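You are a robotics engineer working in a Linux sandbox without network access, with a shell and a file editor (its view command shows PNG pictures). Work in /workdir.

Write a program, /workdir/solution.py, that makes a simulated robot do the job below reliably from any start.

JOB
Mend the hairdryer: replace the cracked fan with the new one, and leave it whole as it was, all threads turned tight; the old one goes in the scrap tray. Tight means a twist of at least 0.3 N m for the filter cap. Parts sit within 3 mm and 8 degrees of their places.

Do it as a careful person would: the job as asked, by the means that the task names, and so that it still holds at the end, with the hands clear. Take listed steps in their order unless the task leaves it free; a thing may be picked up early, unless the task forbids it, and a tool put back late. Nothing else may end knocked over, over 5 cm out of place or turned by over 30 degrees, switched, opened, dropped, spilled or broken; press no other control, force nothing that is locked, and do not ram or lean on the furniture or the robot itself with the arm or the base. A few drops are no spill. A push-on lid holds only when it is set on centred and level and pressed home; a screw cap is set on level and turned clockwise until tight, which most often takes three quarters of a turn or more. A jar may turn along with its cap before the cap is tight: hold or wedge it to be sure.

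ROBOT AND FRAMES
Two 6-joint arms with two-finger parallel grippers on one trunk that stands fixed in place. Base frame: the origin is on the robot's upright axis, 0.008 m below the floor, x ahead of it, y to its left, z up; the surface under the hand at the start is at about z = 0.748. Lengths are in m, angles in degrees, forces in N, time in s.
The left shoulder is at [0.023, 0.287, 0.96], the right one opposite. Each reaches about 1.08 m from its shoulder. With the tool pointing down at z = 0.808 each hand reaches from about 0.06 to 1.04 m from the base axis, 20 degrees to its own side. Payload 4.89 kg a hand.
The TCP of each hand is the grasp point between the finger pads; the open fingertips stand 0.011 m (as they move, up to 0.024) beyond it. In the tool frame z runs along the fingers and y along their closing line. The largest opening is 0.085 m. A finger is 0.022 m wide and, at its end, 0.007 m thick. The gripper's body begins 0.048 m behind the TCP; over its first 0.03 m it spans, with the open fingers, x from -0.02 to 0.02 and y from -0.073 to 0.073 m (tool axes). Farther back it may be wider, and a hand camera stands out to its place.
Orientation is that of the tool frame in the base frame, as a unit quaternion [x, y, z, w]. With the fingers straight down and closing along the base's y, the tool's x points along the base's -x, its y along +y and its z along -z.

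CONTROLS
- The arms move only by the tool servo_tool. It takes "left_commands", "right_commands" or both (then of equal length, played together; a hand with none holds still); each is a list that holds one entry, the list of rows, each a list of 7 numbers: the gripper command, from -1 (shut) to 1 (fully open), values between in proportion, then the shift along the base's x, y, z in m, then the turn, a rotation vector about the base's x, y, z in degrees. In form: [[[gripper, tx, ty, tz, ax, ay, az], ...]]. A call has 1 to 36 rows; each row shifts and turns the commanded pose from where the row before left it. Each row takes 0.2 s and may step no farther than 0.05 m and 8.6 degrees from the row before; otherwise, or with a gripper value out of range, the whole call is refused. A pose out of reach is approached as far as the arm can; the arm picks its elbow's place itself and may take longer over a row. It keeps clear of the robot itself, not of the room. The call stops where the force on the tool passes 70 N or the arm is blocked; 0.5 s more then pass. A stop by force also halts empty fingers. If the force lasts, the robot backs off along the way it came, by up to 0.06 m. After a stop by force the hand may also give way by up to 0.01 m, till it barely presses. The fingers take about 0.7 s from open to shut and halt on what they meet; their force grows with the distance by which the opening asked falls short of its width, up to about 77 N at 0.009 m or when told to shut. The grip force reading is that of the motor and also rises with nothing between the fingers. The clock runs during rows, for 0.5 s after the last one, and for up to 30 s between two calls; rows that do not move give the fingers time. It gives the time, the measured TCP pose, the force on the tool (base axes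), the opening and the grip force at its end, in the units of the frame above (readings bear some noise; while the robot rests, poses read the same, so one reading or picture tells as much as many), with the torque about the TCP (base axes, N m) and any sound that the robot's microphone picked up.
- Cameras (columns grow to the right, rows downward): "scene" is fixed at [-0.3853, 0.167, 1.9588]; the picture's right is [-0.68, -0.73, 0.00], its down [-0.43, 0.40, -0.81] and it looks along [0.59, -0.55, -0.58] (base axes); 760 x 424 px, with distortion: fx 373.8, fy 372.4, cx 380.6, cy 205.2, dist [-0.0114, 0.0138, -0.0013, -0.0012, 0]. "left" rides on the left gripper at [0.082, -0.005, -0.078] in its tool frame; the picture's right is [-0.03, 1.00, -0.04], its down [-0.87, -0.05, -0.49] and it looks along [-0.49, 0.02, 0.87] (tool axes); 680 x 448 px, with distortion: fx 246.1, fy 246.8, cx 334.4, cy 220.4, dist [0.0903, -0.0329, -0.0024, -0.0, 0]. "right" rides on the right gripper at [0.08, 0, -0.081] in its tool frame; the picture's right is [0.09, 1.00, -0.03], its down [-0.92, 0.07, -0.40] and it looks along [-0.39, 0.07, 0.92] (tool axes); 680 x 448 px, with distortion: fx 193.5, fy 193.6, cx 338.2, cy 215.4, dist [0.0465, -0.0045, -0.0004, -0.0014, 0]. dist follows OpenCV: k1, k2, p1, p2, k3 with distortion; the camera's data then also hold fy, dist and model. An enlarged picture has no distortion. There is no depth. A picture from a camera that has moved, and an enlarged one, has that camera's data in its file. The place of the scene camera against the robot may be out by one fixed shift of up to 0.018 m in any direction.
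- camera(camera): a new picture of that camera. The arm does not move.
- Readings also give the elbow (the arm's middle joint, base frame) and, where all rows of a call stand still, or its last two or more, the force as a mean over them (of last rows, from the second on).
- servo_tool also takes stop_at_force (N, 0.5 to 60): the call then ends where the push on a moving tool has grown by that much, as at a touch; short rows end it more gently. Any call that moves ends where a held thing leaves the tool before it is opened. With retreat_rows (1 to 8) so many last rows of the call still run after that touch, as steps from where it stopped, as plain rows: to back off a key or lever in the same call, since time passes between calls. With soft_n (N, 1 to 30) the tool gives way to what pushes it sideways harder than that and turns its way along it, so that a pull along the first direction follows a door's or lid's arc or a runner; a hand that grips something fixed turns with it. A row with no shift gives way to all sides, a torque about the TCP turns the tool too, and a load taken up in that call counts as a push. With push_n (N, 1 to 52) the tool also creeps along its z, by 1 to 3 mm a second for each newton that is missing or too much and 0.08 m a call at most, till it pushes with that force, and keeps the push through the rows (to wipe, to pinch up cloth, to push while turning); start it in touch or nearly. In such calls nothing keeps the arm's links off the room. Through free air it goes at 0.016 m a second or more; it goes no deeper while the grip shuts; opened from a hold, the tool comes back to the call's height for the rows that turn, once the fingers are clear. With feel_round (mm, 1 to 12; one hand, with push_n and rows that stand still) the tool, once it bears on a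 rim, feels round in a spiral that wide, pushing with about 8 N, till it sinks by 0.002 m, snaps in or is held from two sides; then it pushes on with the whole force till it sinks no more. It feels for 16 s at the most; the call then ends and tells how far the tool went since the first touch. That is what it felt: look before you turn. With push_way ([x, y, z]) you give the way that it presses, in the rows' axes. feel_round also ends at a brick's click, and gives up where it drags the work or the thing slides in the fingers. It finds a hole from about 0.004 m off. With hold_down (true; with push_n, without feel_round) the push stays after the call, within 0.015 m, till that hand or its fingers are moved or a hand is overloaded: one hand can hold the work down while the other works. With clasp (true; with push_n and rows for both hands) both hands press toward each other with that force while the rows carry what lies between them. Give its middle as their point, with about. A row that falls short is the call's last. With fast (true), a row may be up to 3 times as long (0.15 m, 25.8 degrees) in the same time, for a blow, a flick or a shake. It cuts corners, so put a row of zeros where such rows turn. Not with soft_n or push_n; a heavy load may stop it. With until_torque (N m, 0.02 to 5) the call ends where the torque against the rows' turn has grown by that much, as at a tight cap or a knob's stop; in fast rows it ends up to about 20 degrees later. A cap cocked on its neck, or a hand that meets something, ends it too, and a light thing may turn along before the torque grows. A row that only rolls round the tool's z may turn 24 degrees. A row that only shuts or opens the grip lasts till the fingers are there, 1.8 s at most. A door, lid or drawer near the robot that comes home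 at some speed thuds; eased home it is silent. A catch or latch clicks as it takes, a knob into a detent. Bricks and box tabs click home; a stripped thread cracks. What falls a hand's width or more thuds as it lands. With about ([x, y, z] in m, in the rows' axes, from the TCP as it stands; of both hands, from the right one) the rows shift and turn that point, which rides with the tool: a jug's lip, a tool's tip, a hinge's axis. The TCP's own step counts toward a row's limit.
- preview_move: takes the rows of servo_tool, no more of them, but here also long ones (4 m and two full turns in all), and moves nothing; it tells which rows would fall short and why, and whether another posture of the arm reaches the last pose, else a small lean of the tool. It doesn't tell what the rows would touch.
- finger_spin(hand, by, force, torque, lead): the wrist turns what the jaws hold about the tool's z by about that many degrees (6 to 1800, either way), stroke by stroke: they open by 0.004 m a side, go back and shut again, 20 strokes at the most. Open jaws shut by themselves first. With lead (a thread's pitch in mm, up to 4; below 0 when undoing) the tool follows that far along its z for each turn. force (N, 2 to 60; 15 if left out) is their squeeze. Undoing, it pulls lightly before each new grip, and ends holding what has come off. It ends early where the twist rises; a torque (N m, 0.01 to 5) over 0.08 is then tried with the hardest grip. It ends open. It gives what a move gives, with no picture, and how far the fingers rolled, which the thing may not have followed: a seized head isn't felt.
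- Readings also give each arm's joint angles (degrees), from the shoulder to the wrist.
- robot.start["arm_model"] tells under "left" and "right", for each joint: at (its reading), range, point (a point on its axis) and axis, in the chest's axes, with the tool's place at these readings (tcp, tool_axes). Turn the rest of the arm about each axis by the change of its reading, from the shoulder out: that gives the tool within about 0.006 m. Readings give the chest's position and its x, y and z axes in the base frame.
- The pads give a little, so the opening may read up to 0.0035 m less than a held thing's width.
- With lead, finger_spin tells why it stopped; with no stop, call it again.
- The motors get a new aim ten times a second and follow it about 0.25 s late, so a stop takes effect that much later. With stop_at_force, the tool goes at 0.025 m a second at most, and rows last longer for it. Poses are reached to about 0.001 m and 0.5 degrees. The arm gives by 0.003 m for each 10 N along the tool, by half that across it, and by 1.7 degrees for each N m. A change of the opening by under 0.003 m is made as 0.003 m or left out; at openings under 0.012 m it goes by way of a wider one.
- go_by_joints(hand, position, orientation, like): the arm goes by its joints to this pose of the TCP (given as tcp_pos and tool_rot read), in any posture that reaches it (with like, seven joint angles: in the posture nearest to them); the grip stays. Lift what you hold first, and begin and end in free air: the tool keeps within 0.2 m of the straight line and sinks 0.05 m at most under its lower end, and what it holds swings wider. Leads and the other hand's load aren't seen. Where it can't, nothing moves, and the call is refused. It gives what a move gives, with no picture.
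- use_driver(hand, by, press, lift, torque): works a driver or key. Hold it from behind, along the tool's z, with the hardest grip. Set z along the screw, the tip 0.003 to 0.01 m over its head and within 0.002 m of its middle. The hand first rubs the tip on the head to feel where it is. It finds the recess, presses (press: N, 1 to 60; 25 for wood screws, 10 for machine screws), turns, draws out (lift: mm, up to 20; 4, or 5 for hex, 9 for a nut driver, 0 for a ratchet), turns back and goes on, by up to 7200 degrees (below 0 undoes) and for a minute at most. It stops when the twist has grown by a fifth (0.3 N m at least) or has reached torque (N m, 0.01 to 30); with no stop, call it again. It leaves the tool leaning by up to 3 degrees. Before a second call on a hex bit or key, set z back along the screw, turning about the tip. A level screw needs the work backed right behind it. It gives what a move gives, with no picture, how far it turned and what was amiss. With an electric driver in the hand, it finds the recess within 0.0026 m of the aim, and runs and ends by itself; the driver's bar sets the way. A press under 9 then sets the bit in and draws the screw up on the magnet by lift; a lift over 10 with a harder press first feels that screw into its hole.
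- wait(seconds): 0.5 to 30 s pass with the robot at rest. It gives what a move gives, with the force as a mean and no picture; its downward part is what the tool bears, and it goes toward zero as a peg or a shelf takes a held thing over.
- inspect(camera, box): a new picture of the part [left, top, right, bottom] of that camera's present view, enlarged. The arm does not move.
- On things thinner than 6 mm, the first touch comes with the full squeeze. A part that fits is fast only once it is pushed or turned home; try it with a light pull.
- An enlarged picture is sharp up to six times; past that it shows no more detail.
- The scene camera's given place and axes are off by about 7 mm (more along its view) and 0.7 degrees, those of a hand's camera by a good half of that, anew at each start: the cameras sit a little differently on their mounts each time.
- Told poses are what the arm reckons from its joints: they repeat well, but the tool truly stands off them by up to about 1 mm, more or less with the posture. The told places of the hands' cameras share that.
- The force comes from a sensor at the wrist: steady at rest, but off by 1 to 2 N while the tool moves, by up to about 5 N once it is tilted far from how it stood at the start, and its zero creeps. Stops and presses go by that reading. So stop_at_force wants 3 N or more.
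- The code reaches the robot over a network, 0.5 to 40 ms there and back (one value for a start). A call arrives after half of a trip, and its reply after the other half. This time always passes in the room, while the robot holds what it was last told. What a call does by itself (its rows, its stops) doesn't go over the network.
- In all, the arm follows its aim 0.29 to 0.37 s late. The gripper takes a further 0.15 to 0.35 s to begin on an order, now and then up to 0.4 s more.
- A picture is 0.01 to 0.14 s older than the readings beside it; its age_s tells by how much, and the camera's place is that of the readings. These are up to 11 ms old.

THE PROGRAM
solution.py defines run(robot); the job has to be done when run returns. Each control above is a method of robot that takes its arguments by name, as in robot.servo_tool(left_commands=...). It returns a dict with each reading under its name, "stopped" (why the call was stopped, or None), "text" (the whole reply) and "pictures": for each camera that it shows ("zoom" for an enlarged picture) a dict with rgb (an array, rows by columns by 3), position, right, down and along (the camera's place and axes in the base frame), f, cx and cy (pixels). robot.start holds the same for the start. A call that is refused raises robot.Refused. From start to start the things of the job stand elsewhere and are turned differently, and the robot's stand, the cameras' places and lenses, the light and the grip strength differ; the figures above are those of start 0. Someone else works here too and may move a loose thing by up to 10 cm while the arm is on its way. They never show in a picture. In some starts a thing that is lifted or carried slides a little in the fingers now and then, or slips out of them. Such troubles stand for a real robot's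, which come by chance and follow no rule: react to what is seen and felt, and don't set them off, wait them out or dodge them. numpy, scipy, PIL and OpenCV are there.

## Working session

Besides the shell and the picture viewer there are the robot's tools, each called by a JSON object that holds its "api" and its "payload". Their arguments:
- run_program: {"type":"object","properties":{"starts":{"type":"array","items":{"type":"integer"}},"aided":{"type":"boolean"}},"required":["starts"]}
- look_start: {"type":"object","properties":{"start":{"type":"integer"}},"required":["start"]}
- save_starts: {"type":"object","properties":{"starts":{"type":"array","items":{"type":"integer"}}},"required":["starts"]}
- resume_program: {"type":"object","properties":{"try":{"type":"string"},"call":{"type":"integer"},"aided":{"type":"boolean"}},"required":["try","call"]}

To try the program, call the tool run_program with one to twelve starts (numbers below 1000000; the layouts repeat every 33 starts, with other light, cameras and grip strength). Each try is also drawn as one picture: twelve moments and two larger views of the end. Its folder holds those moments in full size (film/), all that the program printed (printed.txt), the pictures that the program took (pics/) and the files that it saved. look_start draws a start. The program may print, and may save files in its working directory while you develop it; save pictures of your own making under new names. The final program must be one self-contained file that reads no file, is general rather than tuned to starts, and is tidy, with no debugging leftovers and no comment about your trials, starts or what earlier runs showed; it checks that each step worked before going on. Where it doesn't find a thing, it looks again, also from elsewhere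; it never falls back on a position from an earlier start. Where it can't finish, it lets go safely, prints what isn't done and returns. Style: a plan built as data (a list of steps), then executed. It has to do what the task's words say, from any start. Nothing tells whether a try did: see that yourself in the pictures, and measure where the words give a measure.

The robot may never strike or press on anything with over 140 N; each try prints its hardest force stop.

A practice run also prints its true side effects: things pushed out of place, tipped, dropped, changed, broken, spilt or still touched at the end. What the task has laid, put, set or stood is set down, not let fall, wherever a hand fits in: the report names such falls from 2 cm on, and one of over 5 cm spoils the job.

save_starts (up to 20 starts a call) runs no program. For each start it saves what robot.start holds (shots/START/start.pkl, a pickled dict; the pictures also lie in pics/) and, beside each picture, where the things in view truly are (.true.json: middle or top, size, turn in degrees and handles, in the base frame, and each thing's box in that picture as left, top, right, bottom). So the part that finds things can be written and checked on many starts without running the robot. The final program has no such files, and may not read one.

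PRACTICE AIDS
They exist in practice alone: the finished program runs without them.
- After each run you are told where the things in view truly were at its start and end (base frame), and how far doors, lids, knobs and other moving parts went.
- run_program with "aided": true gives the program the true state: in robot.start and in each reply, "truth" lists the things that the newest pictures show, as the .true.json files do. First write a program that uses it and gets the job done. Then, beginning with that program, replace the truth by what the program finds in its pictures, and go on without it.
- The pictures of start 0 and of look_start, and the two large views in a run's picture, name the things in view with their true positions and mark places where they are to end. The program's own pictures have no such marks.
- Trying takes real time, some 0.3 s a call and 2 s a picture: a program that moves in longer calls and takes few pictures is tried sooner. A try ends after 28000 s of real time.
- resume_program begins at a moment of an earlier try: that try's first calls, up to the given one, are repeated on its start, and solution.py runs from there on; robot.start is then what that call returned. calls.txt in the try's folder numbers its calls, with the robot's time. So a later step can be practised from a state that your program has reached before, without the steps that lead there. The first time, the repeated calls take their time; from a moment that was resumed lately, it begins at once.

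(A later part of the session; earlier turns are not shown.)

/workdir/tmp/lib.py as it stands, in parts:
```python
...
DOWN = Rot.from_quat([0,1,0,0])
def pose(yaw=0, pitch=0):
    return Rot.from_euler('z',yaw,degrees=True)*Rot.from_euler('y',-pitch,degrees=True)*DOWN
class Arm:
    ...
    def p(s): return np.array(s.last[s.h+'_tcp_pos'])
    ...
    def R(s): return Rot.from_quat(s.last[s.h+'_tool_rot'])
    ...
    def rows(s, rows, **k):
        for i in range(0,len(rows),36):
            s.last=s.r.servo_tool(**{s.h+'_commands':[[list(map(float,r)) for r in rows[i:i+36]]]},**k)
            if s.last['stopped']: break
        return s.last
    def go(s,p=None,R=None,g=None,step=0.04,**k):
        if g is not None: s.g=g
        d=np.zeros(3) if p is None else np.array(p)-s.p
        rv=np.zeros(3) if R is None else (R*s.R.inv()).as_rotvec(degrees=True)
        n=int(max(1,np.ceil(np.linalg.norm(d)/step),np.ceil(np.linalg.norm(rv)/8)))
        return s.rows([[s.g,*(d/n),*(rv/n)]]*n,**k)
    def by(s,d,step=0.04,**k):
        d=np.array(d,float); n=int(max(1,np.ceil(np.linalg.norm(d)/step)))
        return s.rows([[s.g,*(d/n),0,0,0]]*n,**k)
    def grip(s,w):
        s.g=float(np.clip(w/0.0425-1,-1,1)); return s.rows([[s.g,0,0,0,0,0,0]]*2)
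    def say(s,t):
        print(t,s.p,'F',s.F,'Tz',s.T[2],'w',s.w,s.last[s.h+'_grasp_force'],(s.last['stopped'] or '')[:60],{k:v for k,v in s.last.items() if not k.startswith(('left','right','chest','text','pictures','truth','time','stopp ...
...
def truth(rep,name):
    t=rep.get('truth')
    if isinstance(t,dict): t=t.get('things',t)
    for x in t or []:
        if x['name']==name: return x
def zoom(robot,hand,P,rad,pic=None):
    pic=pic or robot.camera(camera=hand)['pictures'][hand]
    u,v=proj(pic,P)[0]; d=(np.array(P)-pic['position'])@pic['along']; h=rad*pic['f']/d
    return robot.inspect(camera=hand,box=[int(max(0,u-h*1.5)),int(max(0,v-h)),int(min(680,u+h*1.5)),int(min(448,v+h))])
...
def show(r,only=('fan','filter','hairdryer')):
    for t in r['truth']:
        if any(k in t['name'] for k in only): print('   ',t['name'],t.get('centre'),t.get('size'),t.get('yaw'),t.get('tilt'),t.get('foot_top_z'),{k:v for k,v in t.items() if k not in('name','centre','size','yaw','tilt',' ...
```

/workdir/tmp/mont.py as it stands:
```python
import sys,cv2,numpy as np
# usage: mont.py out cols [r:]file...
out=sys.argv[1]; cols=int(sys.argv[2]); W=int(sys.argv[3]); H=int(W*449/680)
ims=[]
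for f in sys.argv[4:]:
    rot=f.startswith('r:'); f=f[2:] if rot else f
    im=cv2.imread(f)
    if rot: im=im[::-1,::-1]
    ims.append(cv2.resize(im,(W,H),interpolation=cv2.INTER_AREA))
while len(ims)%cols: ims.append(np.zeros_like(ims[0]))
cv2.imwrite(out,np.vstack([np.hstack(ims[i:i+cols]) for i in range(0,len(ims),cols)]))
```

View /workdir/tmp/a.png

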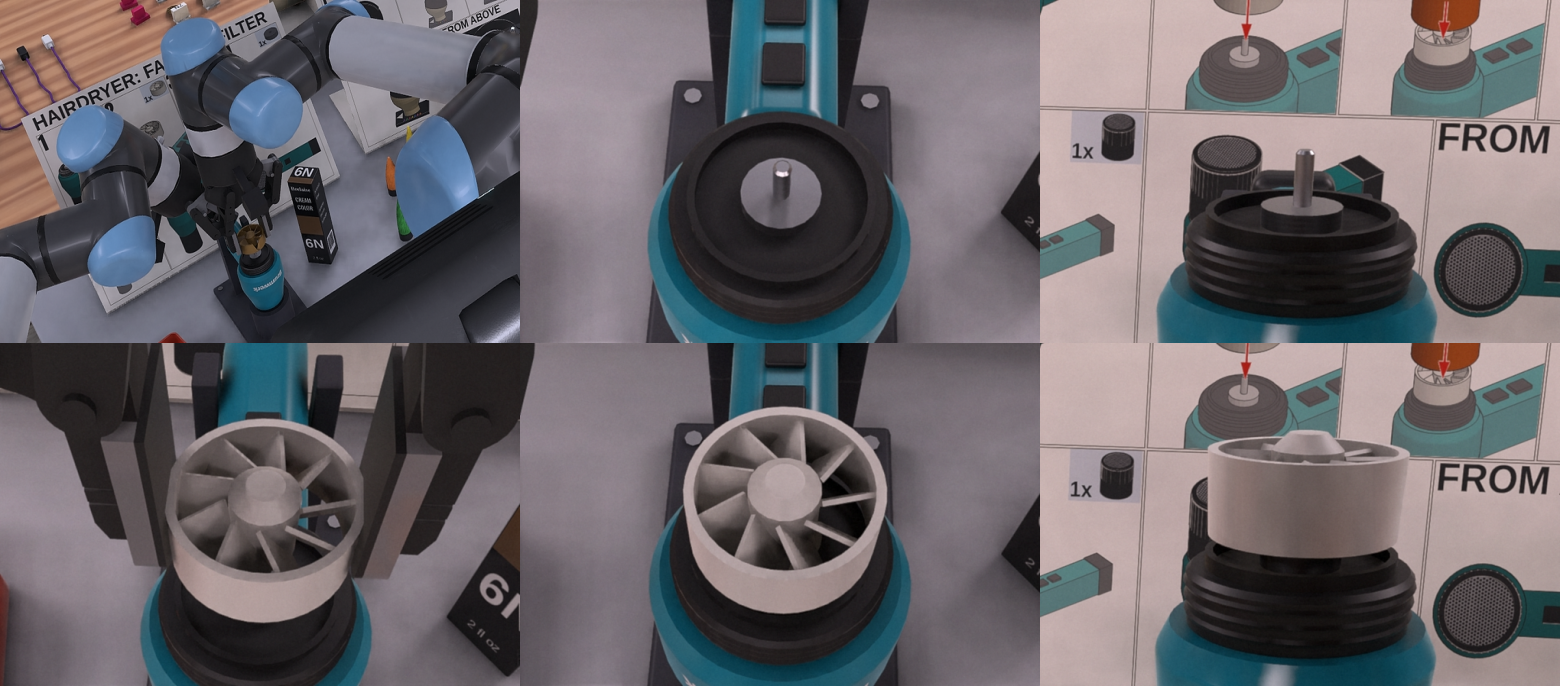

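```bash
cd /workdir; grep -n inspect runs/009_start0/calls.txt | tail -5
cat > tmp/e8.py <<'E'
def run(robot):
    A=Arm(robot,'right'); A.g=0.030/0.0425-1
    for dx,dy in [(0,0),(-1,0),(1,0),(0,1),(0,-1),(-2,0),(-.5,.5)]:
        A.go([0.777+dx*1e-3,-0.088+dy*1e-3,0.926])
        A.by([0,0,-0.016],step=0.001,stop_at_force=5); A.say(f'touch {dx} {dy}')
        A.go([A.p[0],A.p[1],0.926])
    A.go([0.779,-0.087,0.924])
    A.rows([[A.g,0,0,0,0,0,0]]*5,push_n=40,feel_round=4); A.say('feel'); print(A.last['stopped'])
    show(robot.camera(camera='right'),('new fan','hairdryer'))
    A.rows([[A.g,0,0,0,0,0,0]]*8,push_n=50); A.say('press')
    for i in range(4):
        A.by([0,0,0.001]); A.say('pull')
    show(robot.camera(camera='right'),('new fan','hairdryer'))
E
cat tmp/lib.py tmp/e8.py > solution.py
```

```text
134:134 218.6 s inspect
146:146 233.7 s inspect
162:162 245.8 s inspect
168:168 251.5 s inspect
172:172 254.1 s inspect
```

{"api": "resume_program", "payload": {"try": "009_start0", "call": 144, "aided": true}}

```text
start 0: the program ran to its end; ended at 278 s after 30 calls; force stops 0; side effects: dryer fan is still touched; picture: runs/010_start0/film.png
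truly, at the start (base frame, m): new fan middle [0.651, -0.27, 0.757], turned 85.0 degrees; filter cap middle [0.777, -0.088, 0.899], turned -89.0 degrees; scrap tray inside top [0.789, 0.074, 0.752], turned -81.0 degrees; pen pot middle [0.707, -0.447, 0.797], turned -142.0 degrees; green hair spike middle [0.783, -0.325, 0.788], turned -146.0 degrees; hair color box middle [0.845, -0.203, 0.825], turned -139.0 degrees; blue hair spike middle [0.786, -0.405, 0.793], turned -98.0 degrees; cordless hairdryer middle [0.834, -0.087, 0.828], turned -89.0 degrees
truly, at the end (base frame, m): fan guard middle [0.66, -0.16, 0.765], turned -88.0 degrees; lint filter middle [0.661, -0.05, 0.754], turned -88.0 degrees; new fan middle [0.777, -0.088, 0.897], turned 76.0 degrees; filter cap middle [0.66, 0.043, 0.775], turned -85.0 degrees; cracked fan middle [0.789, 0.074, 0.761], turned -88.0 degrees; scrap tray inside top [0.79, 0.074, 0.752], turned -81.0 degrees; cordless hairdryer middle [0.834, -0.088, 0.828], turned -90.0 degrees; hair color box middle [0.845, -0.203, 0.825], turned -139.0 degrees; scrap tray middle [0.79, 0.074, 0.762], turned -81.0 degrees; green hair spike middle [0.783, -0.325, 0.788], turned -146.0 degrees; dryer leaflet middle [1.069, -0.103, 0.875], turned -91.0 degrees; orange hair spike middle [0.878, -0.359, 0.782], turned -94.0 degrees; blue hair spike middle [0.786, -0.405, 0.793], turned -98.0 degrees; yellow hair spike middle [0.888, -0.409, 0.795], turned -103.0 degrees; pen pot middle [0.707, -0.447, 0.797], turned -142.0 degrees
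touch 0 0 [ 0.7768 -0.0879  0.9134] F [ 0.  -0.2  0.8] Tz -0.01 w 0.0371 47.7 stopped in row 16 (right hand): the force on the tool change 
touch -1 0 [ 0.776  -0.0881  0.9134] F [ 0.4 -0.2  0.9] Tz 0.01 w 0.0371 47.2 stopped in row 16 (right hand): the force on the tool change 
touch 1 0 [ 0.7781 -0.0877  0.922 ] F [-0.1  0.1  0. ] Tz 0.0 w 0.0371 47.6 stopped in row 8 (right hand): the force on the tool changed 
touch 0 1 [ 0.7769 -0.0877  0.9137] F [ 0.3 -0.2  0.9] Tz 0.0 w 0.0371 48.1 stopped in row 16 (right hand): the force on the tool change 
touch 0 -1 [ 0.7772 -0.0882  0.9212] F [ 0.2  0.2 -0.6] Tz -0.01 w 0.0371 47.4 stopped in row 9 (right hand): the force on the tool changed 
touch -2 0 [ 0.775  -0.0881  0.9224] F [-0.1  0.   0.7] Tz 0.0 w 0.0371 47.6 stopped in row 8 (right hand): the force on the tool changed 
touch -0.5 0.5 [ 0.7769 -0.0875  0.9214] F [ 0.3 -0.3  0.2] Tz -0.01 w 0.0371 47.1 stopped in row 9 (right hand): the force on the tool changed 
feel [ 0.7777 -0.0877  0.9134] F [-2.5 -0.2  3.4] Tz 0.0 w 0.0371 47.7 stopped in row 5 (right hand): it sank and bears again, or i {'the right tool went since the first touch': [-0.0004, -0.0007, -0.0087]}
stopped in row 5 (right hand): it sank and bears again, or is held from two sides; the commanded pose is now the measured one
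    new fan [0.777, -0.088, 0.897] [0.038, 0.038, 0.019] 77.0 0 [0.888, 0.907] {}
    cordless hairdryer [0.834, -0.088, 0.828] [0.062, 0.177, 0.138] -89.0 0 [0.759, 0.897] {}
press [ 0.7784 -0.0875  0.909 ] F [-9.2 -4.6 46.8] Tz 0.01 w 0.0371 47.7  
pull [ 0.7785 -0.0876  0.909 ] F [-7.2 -2.4 43.4] Tz 0.01 w 0.0371 46.8  
pull [ 0.7785 -0.0876  0.909 ] F [-9.4 -4.1 42.1] Tz 0.01 w 0.0371 45.7  
pull [ 0.7785 -0.0875  0.909 ] F [-9.2 -3.9 40.4] Tz 0.02 w 0.0371 46.5  
pull [ 0.7785 -0.0875  0.909 ] F [-8.9 -3.8 38.7] Tz 0.02 w 0.0371 46.0  
    new fan [0.777, -0.088, 0.897] [0.038, 0.038, 0.019] 76.0 0 [0.888, 0.907] {}
    cordless hairdryer [0.834, -0.088, 0.828] [0.062, 0.177, 0.138] -90.0 0 [0.759, 0.897] {}
```

```bash
cd /workdir; cat > tmp/e8.py <<'E'
def pull(robot,A):
    A.rows([[A.g,0,0,0,0,0,0]]*8,push_n=2); A.say('relax')
    A.by([0,0,0.004],step=0.001); A.say('pull')
    show(robot.camera(camera='right'),('new fan','hairdryer'))
    A.by([0,0,-0.003],step=0.001)
def run(robot):
    A=Arm(robot,'right'); A.grip(0); A.say('g')
    A.go([0.779,-0.087,0.924])
    A.rows([[A.g,0,0,0,0,0,0]]*5,push_n=6,feel_round=4); A.say('feel')
    pull(robot,A)
    for f in [10,15,20,30,40]:
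        A.rows([[A.g,0,0,0,0,0,0]]*12,push_n=f); A.say(f'press {f}')
        pull(robot,A)
E
cat tmp/lib.py tmp/e8.py > solution.py
```

```text
(no output)
```

{"api": "resume_program", "payload": {"try": "009_start0", "call": 144, "aided": true}}

```text
start 0: the program ran to its end; ended at 298 s after 32 calls; force stops 0; side effects: dryer fan is still touched; picture: runs/011_start0/film.png
truly, at the start (base frame, m): new fan middle [0.651, -0.27, 0.757], turned 85.0 degrees; filter cap middle [0.777, -0.088, 0.899], turned -89.0 degrees; scrap tray inside top [0.789, 0.074, 0.752], turned -81.0 degrees; pen pot middle [0.707, -0.447, 0.797], turned -142.0 degrees; green hair spike middle [0.783, -0.325, 0.788], turned -146.0 degrees; hair color box middle [0.845, -0.203, 0.825], turned -139.0 degrees; blue hair spike middle [0.786, -0.405, 0.793], turned -98.0 degrees; cordless hairdryer middle [0.834, -0.087, 0.828], turned -89.0 degrees
truly, at the end (base frame, m): fan guard middle [0.66, -0.16, 0.765], turned -88.0 degrees; lint filter middle [0.661, -0.05, 0.754], turned -88.0 degrees; new fan middle [0.778, -0.086, 0.907], turned 76.0 degrees; filter cap middle [0.66, 0.043, 0.775], turned -85.0 degrees; cracked fan middle [0.789, 0.074, 0.761], turned -88.0 degrees; scrap tray inside top [0.79, 0.074, 0.752], turned -81.0 degrees; cordless hairdryer middle [0.834, -0.088, 0.828], turned -89.0 degrees; hair color box middle [0.845, -0.203, 0.825], turned -139.0 degrees; scrap tray middle [0.79, 0.074, 0.762], turned -81.0 degrees; green hair spike middle [0.783, -0.325, 0.788], turned -146.0 degrees; dryer leaflet middle [1.069, -0.103, 0.875], turned -91.0 degrees; orange hair spike middle [0.878, -0.359, 0.782], turned -94.0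 degrees; blue hair spike middle [0.786, -0.405, 0.793], turned -98.0 degrees; yellow hair spike middle [0.888, -0.409, 0.795], turned -103.0 degrees; pen pot middle [0.707, -0.447, 0.797], turned -142.0 degrees
0 w 0.0371 75.1  
feel [ 0.7791 -0.0873  0.9223] F [ 1.4 -1.3  5.5] Tz -0.02 w 0.0371 75.2  {'the right tool went since the first touch': [0.0001, -0.0004, -0.0001]}
relax [ 0.7786 -0.0866  0.922 ] F [-0.1 -0.5  3.9] Tz 0.0 w 0.0371 75.2  
pull [ 0.7785 -0.0865  0.9242] F [ 0.1  0.1 -0.3] Tz -0.01 w 0.0371 74.6  
    new fan [0.778, -0.087, 0.908] [0.038, 0.038, 0.019] 77.0 0 [0.899, 0.918] {}
    cordless hairdryer [0.834, -0.088, 0.828] [0.062, 0.177, 0.138] -89.0 0 [0.759, 0.897] {}
press 10 [ 0.7786 -0.0866  0.922 ] F [-1.7 -0.9  9.8] Tz -0.01 w 0.0371 74.7  
relax [ 0.7785 -0.0866  0.922 ] F [-0.2 -0.2  2.4] Tz 0.01 w 0.0371 75.1  
pull [ 0.7785 -0.0867  0.9257] F [ 0.8  0.3 -0.1] Tz -0.01 w 0.0371 74.7  
    new fan [0.778, -0.087, 0.91] [0.038, 0.038, 0.019] 77.0 0 [0.9, 0.919] {}
    cordless hairdryer [0.834, -0.088, 0.828] [0.062, 0.177, 0.138] -89.0 0 [0.759, 0.897] {}
press 15 [ 0.7786 -0.0868  0.9221] F [-3.  -1.  14.9] Tz -0.01 w 0.0371 75.4  
relax [ 0.7786 -0.0868  0.9221] F [ 0.5 -0.2  0.6] Tz -0.01 w 0.0371 75.1  
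pull [ 0.7786 -0.0864  0.9259] F [-0.1  0.1 -0.2] Tz -0.02 w 0.0371 75.8  
    new fan [0.778, -0.087, 0.91] [0.038, 0.038, 0.019] 77.0 0 [0.901, 0.92] {}
    cordless hairdryer [0.834, -0.088, 0.828] [0.062, 0.177, 0.138] -89.0 0 [0.759, 0.897] {}
press 20 [ 0.7787 -0.0864  0.9221] F [-3.7 -1.7 20.1] Tz -0.01 w 0.0371 74.3  
relax [ 0.7789 -0.0865  0.9221] F [ 0.  -0.1  2.5] Tz 0.0 w 0.0371 74.7  
pull [ 0.7787 -0.0868  0.9248] F [ 0.  -0.2 -0.3] Tz -0.01 w 0.0371 74.8  
    new fan [0.778, -0.087, 0.909] [0.038, 0.038, 0.019] 77.0 0 [0.9, 0.919] {}
    cordless hairdryer [0.834, -0.088, 0.828] [0.062, 0.177, 0.138] -89.0 0 [0.759, 0.897] {}
press 30 [ 0.7784 -0.0863  0.9221] F [-5.7 -2.2 29.2] Tz -0.01 w 0.0371 74.5  
relax [ 0.7786 -0.0864  0.9221] F [-0.3 -0.6  2.2] Tz 0.0 w 0.0371 75.3  
pull [ 0.7786 -0.0865  0.925 ] F [ 0.  -0.4 -0.5] Tz 0.0 w 0.0371 75.3  
    new fan [0.778, -0.087, 0.909] [0.038, 0.038, 0.019] 77.0 0 [0.9, 0.919] {}
    cordless hairdryer [0.834, -0.088, 0.828] [0.062, 0.177, 0.138] -89.0 0 [0.759, 0.897] {}
press 40 [ 0.7783 -0.086   0.9221] F [-7.8 -2.7 40.2] Tz -0.03 w 0.0371 75.0  
relax [ 0.7785 -0.0862  0.9221] F [ 0.  -0.5  2.6] Tz 0.0 w 0.0371 74.8  
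pull [ 0.7783 -0.0863  0.9256] F [ 0.4 -0.2 -0.5] Tz -0.01 w 0.0371 74.8  
    new fan [0.778, -0.086, 0.91] [0.038, 0.038, 0.019] 76.0 0 [0.9, 0.919] {}
    cordless hairdryer [0.834, -0.088, 0.828] [0.062, 0.177, 0.138] -89.0 0 [0.759, 0.897] {}
```

```bash
cd /workdir; head -22 runs/011_start0/printed.txt | cut -c1-200
```

```text
g [ 0.7777 -0.0884  0.9282] F [ 0.4 -0.2  0.4] Tz 0.0 w 0.0371 75.1  
feel [ 0.7791 -0.0873  0.9223] F [ 1.4 -1.3  5.5] Tz -0.02 w 0.0371 75.2  {'the right tool went since the first touch': [0.0001, -0.0004, -0.0001]}
relax [ 0.7786 -0.0866  0.922 ] F [-0.1 -0.5  3.9] Tz 0.0 w 0.0371 75.2  
pull [ 0.7785 -0.0865  0.9242] F [ 0.1  0.1 -0.3] Tz -0.01 w 0.0371 74.6  
    new fan [0.778, -0.087, 0.908] [0.038, 0.038, 0.019] 77.0 0 [0.899, 0.918] {}
    cordless hairdryer [0.834, -0.088, 0.828] [0.062, 0.177, 0.138] -89.0 0 [0.759, 0.897] {}
press 10 [ 0.7786 -0.0866  0.922 ] F [-1.7 -0.9  9.8] Tz -0.01 w 0.0371 74.7  
relax [ 0.7785 -0.0866  0.922 ] F [-0.2 -0.2  2.4] Tz 0.01 w 0.0371 75.1  
pull [ 0.7785 -0.0867  0.9257] F [ 0.8  0.3 -0.1] Tz -0.01 w 0.0371 74.7  
    new fan [0.778, -0.087, 0.91] [0.038, 0.038, 0.019] 77.0 0 [0.9, 0.919] {}
    cordless hairdryer [0.834, -0.088, 0.828] [0.062, 0.177, 0.138] -89.0 0 [0.759, 0.897] {}
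press 15 [ 0.7786 -0.0868  0.9221] F [-3.  -1.  14.9] Tz -0.01 w 0.0371 75.4  
relax [ 0.7786 -0.0868  0.9221] F [ 0.5 -0.2  0.6] Tz -0.01 w 0.0371 75.1  
pull [ 0.7786 -0.0864  0.9259] F [-0.1  0.1 -0.2] Tz -0.02 w 0.0371 75.8  
    new fan [0.778, -0.087, 0.91] [0.038, 0.038, 0.019] 77.0 0 [0.901, 0.92] {}
    cordless hairdryer [0.834, -0.088, 0.828] [0.062, 0.177, 0.138] -89.0 0 [0.759, 0.897] {}
press 20 [ 0.7787 -0.0864  0.9221] F [-3.7 -1.7 20.1] Tz -0.01 w 0.0371 74.3  
relax [ 0.7789 -0.0865  0.9221] F [ 0.  -0.1  2.5] Tz 0.0 w 0.0371 74.7  
pull [ 0.7787 -0.0868  0.9248] F [ 0.  -0.2 -0.3] Tz -0.01 w 0.0371 74.8  
    new fan [0.778, -0.087, 0.909] [0.038, 0.038, 0.019] 77.0 0 [0.9, 0.919] {}
    cordless hairdryer [0.834, -0.088, 0.828] [0.062, 0.177, 0.138] -89.0 0 [0.759, 0.897] {}
press 30 [ 0.7784 -0.0863  0.9221] F [-5.7 -2.2 29.2] Tz -0.01 w 0.0371 74.5  
```

```bash
cd /workdir; cat > tmp/e8.py <<'E'
def pull(robot,A):
    A.rows([[A.g,0,0,0,0,0,0]]*8,push_n=2)
    A.by([0,0,0.004],step=0.001); A.say('  pull')
    A.by([0,0,-0.003],step=0.001)
def run(robot):
    A=Arm(robot,'right'); A.grip(0)
    A.go([0.778,-0.087,0.924])
    A.rows([[A.g,0,0,0,0,0,0]]*5,push_n=10,feel_round=4); A.say('feel')
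    if A.p[2]>0.918: return
    pull(robot,A)
    for f in [15,20,30,40]:
        A.rows([[A.g,0,0,0,0,0,0]]*12,push_n=f); A.say(f'press {f}')
        pull(robot,A)
    show(robot.camera(camera='right'),('new fan','hairdryer'))
E
cat tmp/lib.py tmp/e8.py > solution.py
```

```text
(no output)
```

{"api": "resume_program", "payload": {"try": "009_start0", "call": 144, "aided": true}}

```text
start 0: the program ran to its end; ended at 277 s after 23 calls; force stops 0; side effects: dryer fan is still touched; picture: runs/012_start0/film.png
truly, at the start (base frame, m): new fan middle [0.651, -0.27, 0.757], turned 85.0 degrees; filter cap middle [0.777, -0.088, 0.899], turned -89.0 degrees; scrap tray inside top [0.789, 0.074, 0.752], turned -81.0 degrees; pen pot middle [0.707, -0.447, 0.797], turned -142.0 degrees; green hair spike middle [0.783, -0.325, 0.788], turned -146.0 degrees; hair color box middle [0.845, -0.203, 0.825], turned -139.0 degrees; blue hair spike middle [0.786, -0.405, 0.793], turned -98.0 degrees; cordless hairdryer middle [0.834, -0.087, 0.828], turned -89.0 degrees
truly, at the end (base frame, m): fan guard middle [0.66, -0.16, 0.765], turned -88.0 degrees; lint filter middle [0.661, -0.05, 0.754], turned -88.0 degrees; new fan middle [0.777, -0.088, 0.898], turned 77.0 degrees; filter cap middle [0.66, 0.043, 0.775], turned -85.0 degrees; cracked fan middle [0.789, 0.074, 0.761], turned -88.0 degrees; scrap tray inside top [0.79, 0.074, 0.752], turned -81.0 degrees; cordless hairdryer middle [0.834, -0.087, 0.828], turned -89.0 degrees; hair color box middle [0.845, -0.203, 0.825], turned -139.0 degrees; scrap tray middle [0.79, 0.074, 0.762], turned -81.0 degrees; green hair spike middle [0.783, -0.325, 0.788], turned -146.0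 degrees; dryer leaflet middle [1.069, -0.103, 0.875], turned -91.0 degrees; orange hair spike middle [0.878, -0.359, 0.782], turned -94.0 degrees; blue hair spike middle [0.786, -0.405, 0.793], turned -98.0 degrees; yellow hair spike middle [0.888, -0.409, 0.795], turned -103.0 degrees; pen pot middle [0.707, -0.447, 0.797], turned -142.0 degrees
feel [ 0.7775 -0.0877  0.9133] F [ 0.1 -0.3  1.1] Tz -0.01 w 0.0371 75.3 stopped in row 5 (right hand): it sank and bears again, or i {'the right tool went since the first touch': [-0.0001, -0.0008, -0.0088]}
  pull [ 0.7775 -0.0877  0.9173] F [ 0.1  0.2 -0.2] Tz -0.02 w 0.0371 74.8  
press 15 [ 0.7777 -0.0877  0.9133] F [-2.4 -0.9 14.8] Tz 0.0 w 0.0371 75.1  
  pull [ 0.7774 -0.0876  0.917 ] F [ 0.5 -0.1  0. ] Tz -0.01 w 0.0371 74.7  
press 20 [ 0.7775 -0.0876  0.9135] F [-3.  -1.3 18.8] Tz 0.0 w 0.0371 74.8  
  pull [ 0.7776 -0.0878  0.9169] F [ 0.3 -0.3 -0.2] Tz -0.01 w 0.0371 75.7  
press 30 [ 0.7774 -0.0878  0.9132] F [-5.7 -2.5 30. ] Tz 0.01 w 0.0371 75.6  
  pull [ 0.7778 -0.0878  0.917 ] F [ 0.5  0.1 -0.2] Tz 0.01 w 0.0371 74.8  
press 40 [ 0.7774 -0.0875  0.9129] F [-6.7 -2.9 39.2] Tz 0.0 w 0.0371 75.1  
  pull [ 0.7776 -0.0874  0.9171] F [ 0.3  0.2 -0.5] Tz 0.0 w 0.0371 75.2  
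    new fan [0.777, -0.088, 0.898] [0.038, 0.038, 0.019] 77.0 0 [0.888, 0.907] {}
    cordless hairdryer [0.834, -0.087, 0.828] [0.062, 0.177, 0.138] -89.0 0 [0.759, 0.897] {}
```

```bash
cd /workdir; cat > tmp/e8.py <<'E'
def pull(robot,A):
    A.rows([[A.g,0,0,0,0,0,0]]*8,push_n=2)
    A.by([0,0,0.004],step=0.001); A.say('  pull')
    A.by([0,0,-0.003],step=0.001)
def run(robot):
    A=Arm(robot,'right'); L=Arm(robot,'left'); A.grip(0)
    A.go([0.777,-0.088,1.05]); A.go([0.72,-0.02,1.05],pose(90,75))
    L.go([0.72,0.20,1.10],pose(-90,60)); L.go([0.72,0.07,1.06],pose(-90,65))
    zoom(robot,'left',A.p+A.R.apply([0,0,0.025]),0.024)
    A.go([0.70,-0.25,1.1],pose(0,0))
    L.go([0.777,-0.088,1.0],pose(0,0)); L.go([0.83,-0.088,0.92],pose(0,-10))
    zoom(robot,'left',[0.777,-0.088,0.893],0.012)
    L.go([0.777,-0.088,1.0],pose(0,0)); L.go([0.55,0.4,1.15])
    A.go([0.777,-0.088,1.0]); A.go([0.777,-0.088,0.94]); A.go([0.777,-0.088,0.924])
    A.rows([[A.g,0,0,0,0,0,0]]*5,push_n=10,feel_round=4); A.say('feel')
    if A.p[2]>0.918: return
    for i in range(12):
        A.rows([[A.g,0,0,0,0,0,5 if i<4 else -5]]*8,push_n=25); A.say(f'turn')
    pull(robot,A)
    A.rows([[A.g,0,0,0,0,0,0]]*25,push_n=52); A.say(f'press')
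    pull(robot,A)
    show(robot.camera(camera='right'),('new fan','hairdryer'))
E
cat tmp/lib.py tmp/e8.py > solution.py
```

```text
(no output)
```

{"api": "resume_program", "payload": {"try": "009_start0", "call": 144, "aided": true}}

```text
start 0: the program ran to its end; ended at 322 s after 38 calls; force stops 0; side effects: dryer fan is still touched; picture: runs/013_start0/film.png
truly, at the start (base frame, m): new fan middle [0.651, -0.27, 0.757], turned 85.0 degrees; filter cap middle [0.777, -0.088, 0.899], turned -89.0 degrees; scrap tray inside top [0.789, 0.074, 0.752], turned -81.0 degrees; pen pot middle [0.707, -0.447, 0.797], turned -142.0 degrees; green hair spike middle [0.783, -0.325, 0.788], turned -146.0 degrees; hair color box middle [0.845, -0.203, 0.825], turned -139.0 degrees; blue hair spike middle [0.786, -0.405, 0.793], turned -98.0 degrees; cordless hairdryer middle [0.834, -0.087, 0.828], turned -89.0 degrees
truly, at the end (base frame, m): fan guard middle [0.66, -0.16, 0.765], turned -88.0 degrees; lint filter middle [0.661, -0.05, 0.754], turned -88.0 degrees; new fan middle [0.777, -0.088, 0.899], turned -85.0 degrees; filter cap middle [0.66, 0.043, 0.775], turned -85.0 degrees; cracked fan middle [0.789, 0.074, 0.761], turned -88.0 degrees; scrap tray inside top [0.79, 0.074, 0.752], turned -81.0 degrees; cordless hairdryer middle [0.834, -0.087, 0.828], turned -89.0 degrees; hair color box middle [0.845, -0.203, 0.825], turned -139.0 degrees; scrap tray middle [0.79, 0.074, 0.762], turned -81.0 degrees; green hair spike middle [0.783, -0.325, 0.788], turned -146.0 degrees; dryer leaflet middle [1.069, -0.103, 0.875], turned -91.0 degrees; orange hair spike middle [0.878, -0.359, 0.782], turned -94.0 degrees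; blue hair spike middle [0.786, -0.405, 0.793], turned -98.0 degrees; yellow hair spike middle [0.888, -0.409, 0.795], turned -103.0 degrees; pen pot middle [0.707, -0.447, 0.797], turned -142.0 degrees
feel [ 0.7782 -0.0882  0.9109] F [-10.    0.    8.1] Tz -0.01 w 0.0371 74.5  {'the right tool went since the first touch': [0.0011, -0.0002, 0.0]}
turn [ 0.778  -0.088   0.9108] F [-10.9  -1.4  24.6] Tz -0.03 w 0.0371 73.8  
turn [ 0.7779 -0.088   0.9108] F [-13.2  -0.2  24.9] Tz -0.04 w 0.0371 74.7  
turn [ 0.7774 -0.0879  0.9108] F [-12.2  -0.5  25. ] Tz -0.04 w 0.0371 74.5  
turn [ 0.7771 -0.088   0.9108] F [-12.2  -0.1  24.3] Tz -0.03 w 0.0371 74.6  
turn [ 0.7774 -0.0882  0.9108] F [-12.8  -0.7  24.7] Tz 0.01 w 0.0371 74.0  
turn [ 0.7777 -0.0882  0.9108] F [-12.8  -0.4  24.4] Tz 0.02 w 0.0371 74.6  
turn [ 0.7778 -0.0882  0.9108] F [-11.7  -2.4  24.8] Tz 0.02 w 0.0371 74.8  
turn [ 0.7779 -0.0883  0.9106] F [-10.8  -1.6  26.4] Tz 0.03 w 0.0371 74.4  
turn [ 0.7779 -0.0885  0.9106] F [-10.5  -1.7  24.8] Tz 0.02 w 0.0371 74.2  
turn [ 0.7777 -0.0885  0.9106] F [-14.4  -3.5  24.8] Tz 0.04 w 0.0371 74.7  
turn [ 0.7774 -0.0885  0.9106] F [-12.5  -3.2  22.6] Tz 0.03 w 0.0371 74.7  
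turn [ 0.7773 -0.0886  0.9106] F [-14.4  -2.   24.1] Tz 0.03 w 0.0371 74.0  
  pull [ 0.7776 -0.0884  0.9134] F [-5.5  0.8 -0.8] Tz 0.01 w 0.0371 74.4  
press [ 0.7773 -0.0883  0.9093] F [-20.   -3.7  51. ] Tz -0.01 w 0.0371 74.7  
  pull [ 0.7779 -0.0885  0.9126] F [-6.1  0.3 -0.9] Tz -0.01 w 0.0371 73.7  
    new fan [0.777, -0.088, 0.899] [0.038, 0.038, 0.019] -85.0 1 [0.889, 0.909] {}
    cordless hairdryer [0.834, -0.087, 0.828] [0.062, 0.177, 0.138] -89.0 0 [0.759, 0.897] {}
```

```bash
cd /workdir; Z=($(ls runs/013_start0/pics/*zoom.png | tail -2)); python3 tmp/mont.py tmp/a.png 2 680 r:${Z[0]} r:${Z[1]}
```

```text
(no output)
```

View /workdir/tmp/a.png

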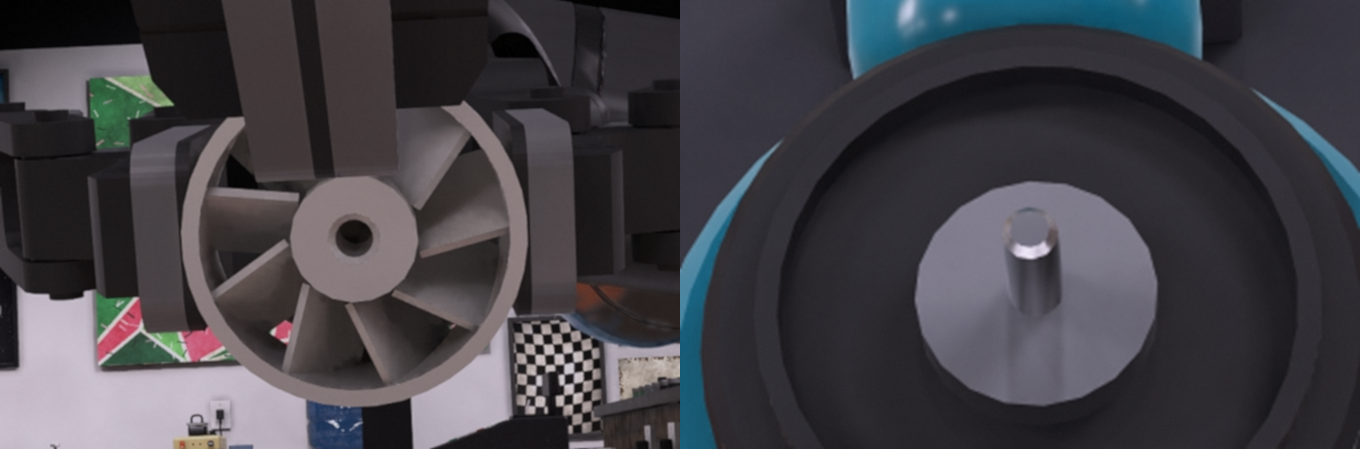

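```bash
cd /workdir
cat > tmp/e8.py <<'E'
def pull(robot,A):
    A.go([0.777,-0.088,0.95]); A.grip(0.05); A.go([0.777,-0.088,0.914],step=0.01); A.grip(0.034)
    A.by([0,0,0.004],step=0.001); A.say('  pull')
    A.by([0,0,-0.004],step=0.001); A.grip(0.05); A.go([0.777,-0.088,0.95]);
def run(robot):
    A=Arm(robot,'right')
    pull(robot,A)
    A.grip(0); A.go([0.777,-0.088,0.936]); A.by([0,0,-0.01],step=0.001,stop_at_force=4); A.say('touch')
    A.rows([[A.g,0,0,0,0,0,0]]*25,push_n=52); A.say(f'press')
    A.by([0,0,-0.005],step=0.001); A.say('more')
    A.by([0,0,0.04])
    show(robot.camera(camera='right'),('new fan',))
    pull(robot,A)
    A.go([0.66,-0.16,0.96]); A.grip(0.06); A.go([0.66,-0.16,0.782]); A.grip(0.042)
    A.go([0.66,-0.16,0.96]); A.go([0.777,-0.088,0.96]); A.go([0.777,-0.088,0.945])
    A.by([0,0,-0.035],step=0.002,stop_at_force=4); A.say('guard')
    A.grip(0.06); A.by([0,0,0.06])
    show(robot.camera(camera='right'),('guard',))
    A.go([0.661,-0.05,0.97],pose(90,0)); A.grip(0.055); A.go([0.661,-0.05,0.772]); A.grip(0.040); A.say('filter')
    A.go([0.661,-0.05,0.97]); A.go([0.777,-0.088,0.97],pose(0,0)); A.go([0.777,-0.088,0.95]); 
    A.by([0,0,-0.015],step=0.002,stop_at_force=4); A.say('filter'); A.grip(0.055); A.by([0,0,0.06])
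    r=robot.camera(camera='right'); show(r,('filter',)); c=truth(r,'filter cap')['centre']
    A.go([c[0],c[1],0.99]); A.grip(0.075); A.go([c[0],c[1],0.795]); A.grip(0); A.go([c[0],c[1],0.99]); A.go([0.777,-0.088,0.99],pose(60,0));A.go([0.777,-0.088,0.975])
    A.by([0,0,-0.06],step=0.003,stop_at_force=4); A.say('cap')
    show(robot.camera(camera='right'),('cap',))
    for i in range(10):
        A.rows([[A.g,0,0,0,0,0,-8]]*15,push_n=4,until_torque=0.5); A.say('turn'); print((A.R*DOWN.inv()).as_rotvec(degrees=True).round(1))
        st=A.last['stopped']
        if st: show(robot.camera(camera='right'),('cap','hairdryer')); break
        A.grip(0.07); A.go(None,pose(60,0)); A.grip(0)
    A.grip(0.08); A.by([0,0,0.06]); show(robot.camera(camera='right'))
E
cat tmp/lib.py tmp/e8.py > solution.py
```

```text
(no output)
```

{"api": "resume_program", "payload": {"try": "009_start0", "call": 174, "aided": true}}

```text
start 0: the program ran to its end; ended at 427 s after 83 calls; force stops 0; side effects: none; picture: runs/014_start0/film.png
truly, at the start (base frame, m): new fan middle [0.651, -0.27, 0.757], turned 85.0 degrees; filter cap middle [0.777, -0.088, 0.899], turned -89.0 degrees; scrap tray inside top [0.789, 0.074, 0.752], turned -81.0 degrees; pen pot middle [0.707, -0.447, 0.797], turned -142.0 degrees; green hair spike middle [0.783, -0.325, 0.788], turned -146.0 degrees; hair color box middle [0.845, -0.203, 0.825], turned -139.0 degrees; blue hair spike middle [0.786, -0.405, 0.793], turned -98.0 degrees; cordless hairdryer middle [0.834, -0.087, 0.828], turned -89.0 degrees
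truly, at the end (base frame, m): fan guard middle [0.777, -0.088, 0.9], turned -85.0 degrees; lint filter middle [0.778, -0.088, 0.917], turned 178.0 degrees; new fan middle [0.777, -0.088, 0.896], turned 74.0 degrees; filter cap middle [0.777, -0.088, 0.899], turned -58.0 degrees; cracked fan middle [0.789, 0.074, 0.761], turned -88.0 degrees; scrap tray inside top [0.79, 0.074, 0.752], turned -81.0 degrees; cordless hairdryer middle [0.834, -0.088, 0.828], turned -89.0 degrees; hair color box middle [0.845, -0.203, 0.825], turned -139.0 degrees; scrap tray middle [0.79, 0.074, 0.762], turned -81.0 degrees; green hair spike middle [0.783, -0.325, 0.788], turned -146.0 degrees; dryer leaflet middle [1.069, -0.103, 0.875], turned -91.0 degrees; orange hair spike middle [0.878, -0.359, 0.782], turned -94.0 degrees; blue hair spike middle [0.786, -0.405, 0.793], turned -98.0 degrees; yellow hair spike middle [0.888, -0.409, 0.795], turned -103.0 degrees; pen pot middle [0.707, -0.447, 0.797], turned -142.0 degrees
he tool changed 
press [ 0.7771 -0.0873  0.9291] F [-7.6 -2.1 50.5] Tz 0.0 w 0.0 66.5  {'heard': 'snap'}
more [ 0.777  -0.0873  0.9291] F [-9.5 -3.1 59.9] Tz 0.01 w 0.0 67.1  
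    new fan [0.777, -0.088, 0.896] [0.038, 0.038, 0.019] 75.0 0 [0.887, 0.906] {}
  pull [ 0.7769 -0.0888  0.9164] F [ 0.  -0.3 -5.4] Tz -0.01 w 0.0371 19.0  
guard [ 0.777  -0.088   0.9175] F [ 0.4 -0.1  0.7] Tz 0.02 w 0.0457 20.7 stopped in row 17 (right hand): the force on the tool change 
    fan guard [0.777, -0.088, 0.9] [0.046, 0.046, 0.035] -84.0 0 [0.883, 0.918] {}
filter [ 0.6608 -0.0512  0.7724] F [0.5 0.2 0.3] Tz 0.01 w 0.04 0.0  
filter [ 0.7778 -0.0883  0.9349] F [ 0.3 -0.3  0.4] Tz 0.01 w 0.04 0.4  
    lint filter [0.777, -0.088, 0.917] [0.042, 0.042, 0.011] 179.0 0 [0.911, 0.922] {}
    filter cap [0.66, 0.043, 0.775] [0.055, 0.055, 0.054] -85.0 0 [0.748, 0.802] {}
cap [ 0.7772 -0.0878  0.9248] F [-0.3 -0.6  0.7] Tz 0.03 w 0.0544 75.0 stopped in row 19 (right hand): the force on the tool change 
    filter cap [0.777, -0.088, 0.905] [0.055, 0.055, 0.054] -25.0 1 [0.878, 0.932] {}
turn [ 0.777  -0.0884  0.9236] F [-0.3  0.3  2.3] Tz 0.03 w 0.0544 74.5  
[ -0.4  -0.6 -60.3]
turn [ 0.7771 -0.0888  0.9215] F [-1.  -1.2  4.1] Tz 0.02 w 0.0536 75.2  
[  0.    0.1 -59.7]
turn [ 0.7775 -0.0887  0.9191] F [-1.7 -2.   6. ] Tz 0.03 w 0.0544 75.0  
[ -0.2   0.1 -60.1]
turn [ 0.7768 -0.0884  0.9155] F [-1.6 -1.6  5.1] Tz 0.03 w 0.0544 75.1  
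[  0.   -0.1 -59.8]
turn [ 0.7771 -0.0886  0.9135] F [-0.9 -0.9  2.3] Tz 0.02 w 0.0536 74.4  
[  0.1   0.  -59.9]
turn [ 0.7777 -0.0884  0.9117] F [-2.2 -1.5  3.8] Tz 0.03 w 0.0544 75.1  
[ -0.5   0.  -60. ]
turn [ 0.7765 -0.0878  0.9096] F [-3.5 -1.9  0.9] Tz -0.26 w 0.0536 69.6 stopped in row 7 (right hand): the torque grew by the amount 
[-0.2  0.  20.5]
    filter cap [0.777, -0.088, 0.899] [0.055, 0.055, 0.054] -59.0 0 [0.872, 0.926] {}
    cordless hairdryer [0.834, -0.087, 0.828] [0.062, 0.177, 0.138] -89.0 0 [0.758, 0.897] {}
    fan guard [0.777, -0.088, 0.9] [0.046, 0.046, 0.035] -85.0 0 [0.883, 0.918] {}
    lint filter [0.778, -0.088, 0.917] [0.042, 0.042, 0.011] 178.0 0 [0.911, 0.922] {}
    new fan [0.777, -0.088, 0.896] [0.038, 0.038, 0.019] 74.0 0 [0.887, 0.906] {}
    filter cap [0.777, -0.088, 0.899] [0.055, 0.055, 0.054] -58.0 0 [0.872, 0.926] {}
    cracked fan [0.789, 0.074, 0.761] [0.038, 0.038, 0.019] -88.0 0 [0.752, 0.771] {}
    cordless hairdryer [0.834, -0.088, 0.828] [0.062, 0.177, 0.138] -89.0 0 [0.759, 0.897] {}
```

```bash
cd /workdir; head -14 runs/014_start0/printed.txt | cut -c1-160
```

```text
  pull [ 0.7768 -0.0882  0.9178] F [ 0.3 -0.1  0. ] Tz -0.02 w 0.0371 18.0  
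touch [ 0.7774 -0.0876  0.9307] F [0.4 0.1 1.5] Tz 0.01 w 0.0 61.7 stopped in row 9 (right hand): the force on the tool changed 
press [ 0.7771 -0.0873  0.9291] F [-7.6 -2.1 50.5] Tz 0.0 w 0.0 66.5  {'heard': 'snap'}
more [ 0.777  -0.0873  0.9291] F [-9.5 -3.1 59.9] Tz 0.01 w 0.0 67.1  
    new fan [0.777, -0.088, 0.896] [0.038, 0.038, 0.019] 75.0 0 [0.887, 0.906] {}
  pull [ 0.7769 -0.0888  0.9164] F [ 0.  -0.3 -5.4] Tz -0.01 w 0.0371 19.0  
guard [ 0.777  -0.088   0.9175] F [ 0.4 -0.1  0.7] Tz 0.02 w 0.0457 20.7 stopped in row 17 (right hand): the force on the tool change 
    fan guard [0.777, -0.088, 0.9] [0.046, 0.046, 0.035] -84.0 0 [0.883, 0.918] {}
filter [ 0.6608 -0.0512  0.7724] F [0.5 0.2 0.3] Tz 0.01 w 0.04 0.0  
filter [ 0.7778 -0.0883  0.9349] F [ 0.3 -0.3  0.4] Tz 0.01 w 0.04 0.4  
    lint filter [0.777, -0.088, 0.917] [0.042, 0.042, 0.011] 179.0 0 [0.911, 0.922] {}
    filter cap [0.66, 0.043, 0.775] [0.055, 0.055, 0.054] -85.0 0 [0.748, 0.802] {}
cap [ 0.7772 -0.0878  0.9248] F [-0.3 -0.6  0.7] Tz 0.03 w 0.0544 75.0 stopped in row 19 (right hand): the force on the tool change 
    filter cap [0.777, -0.088, 0.905] [0.055, 0.055, 0.054] -25.0 1 [0.878, 0.932] {}
```

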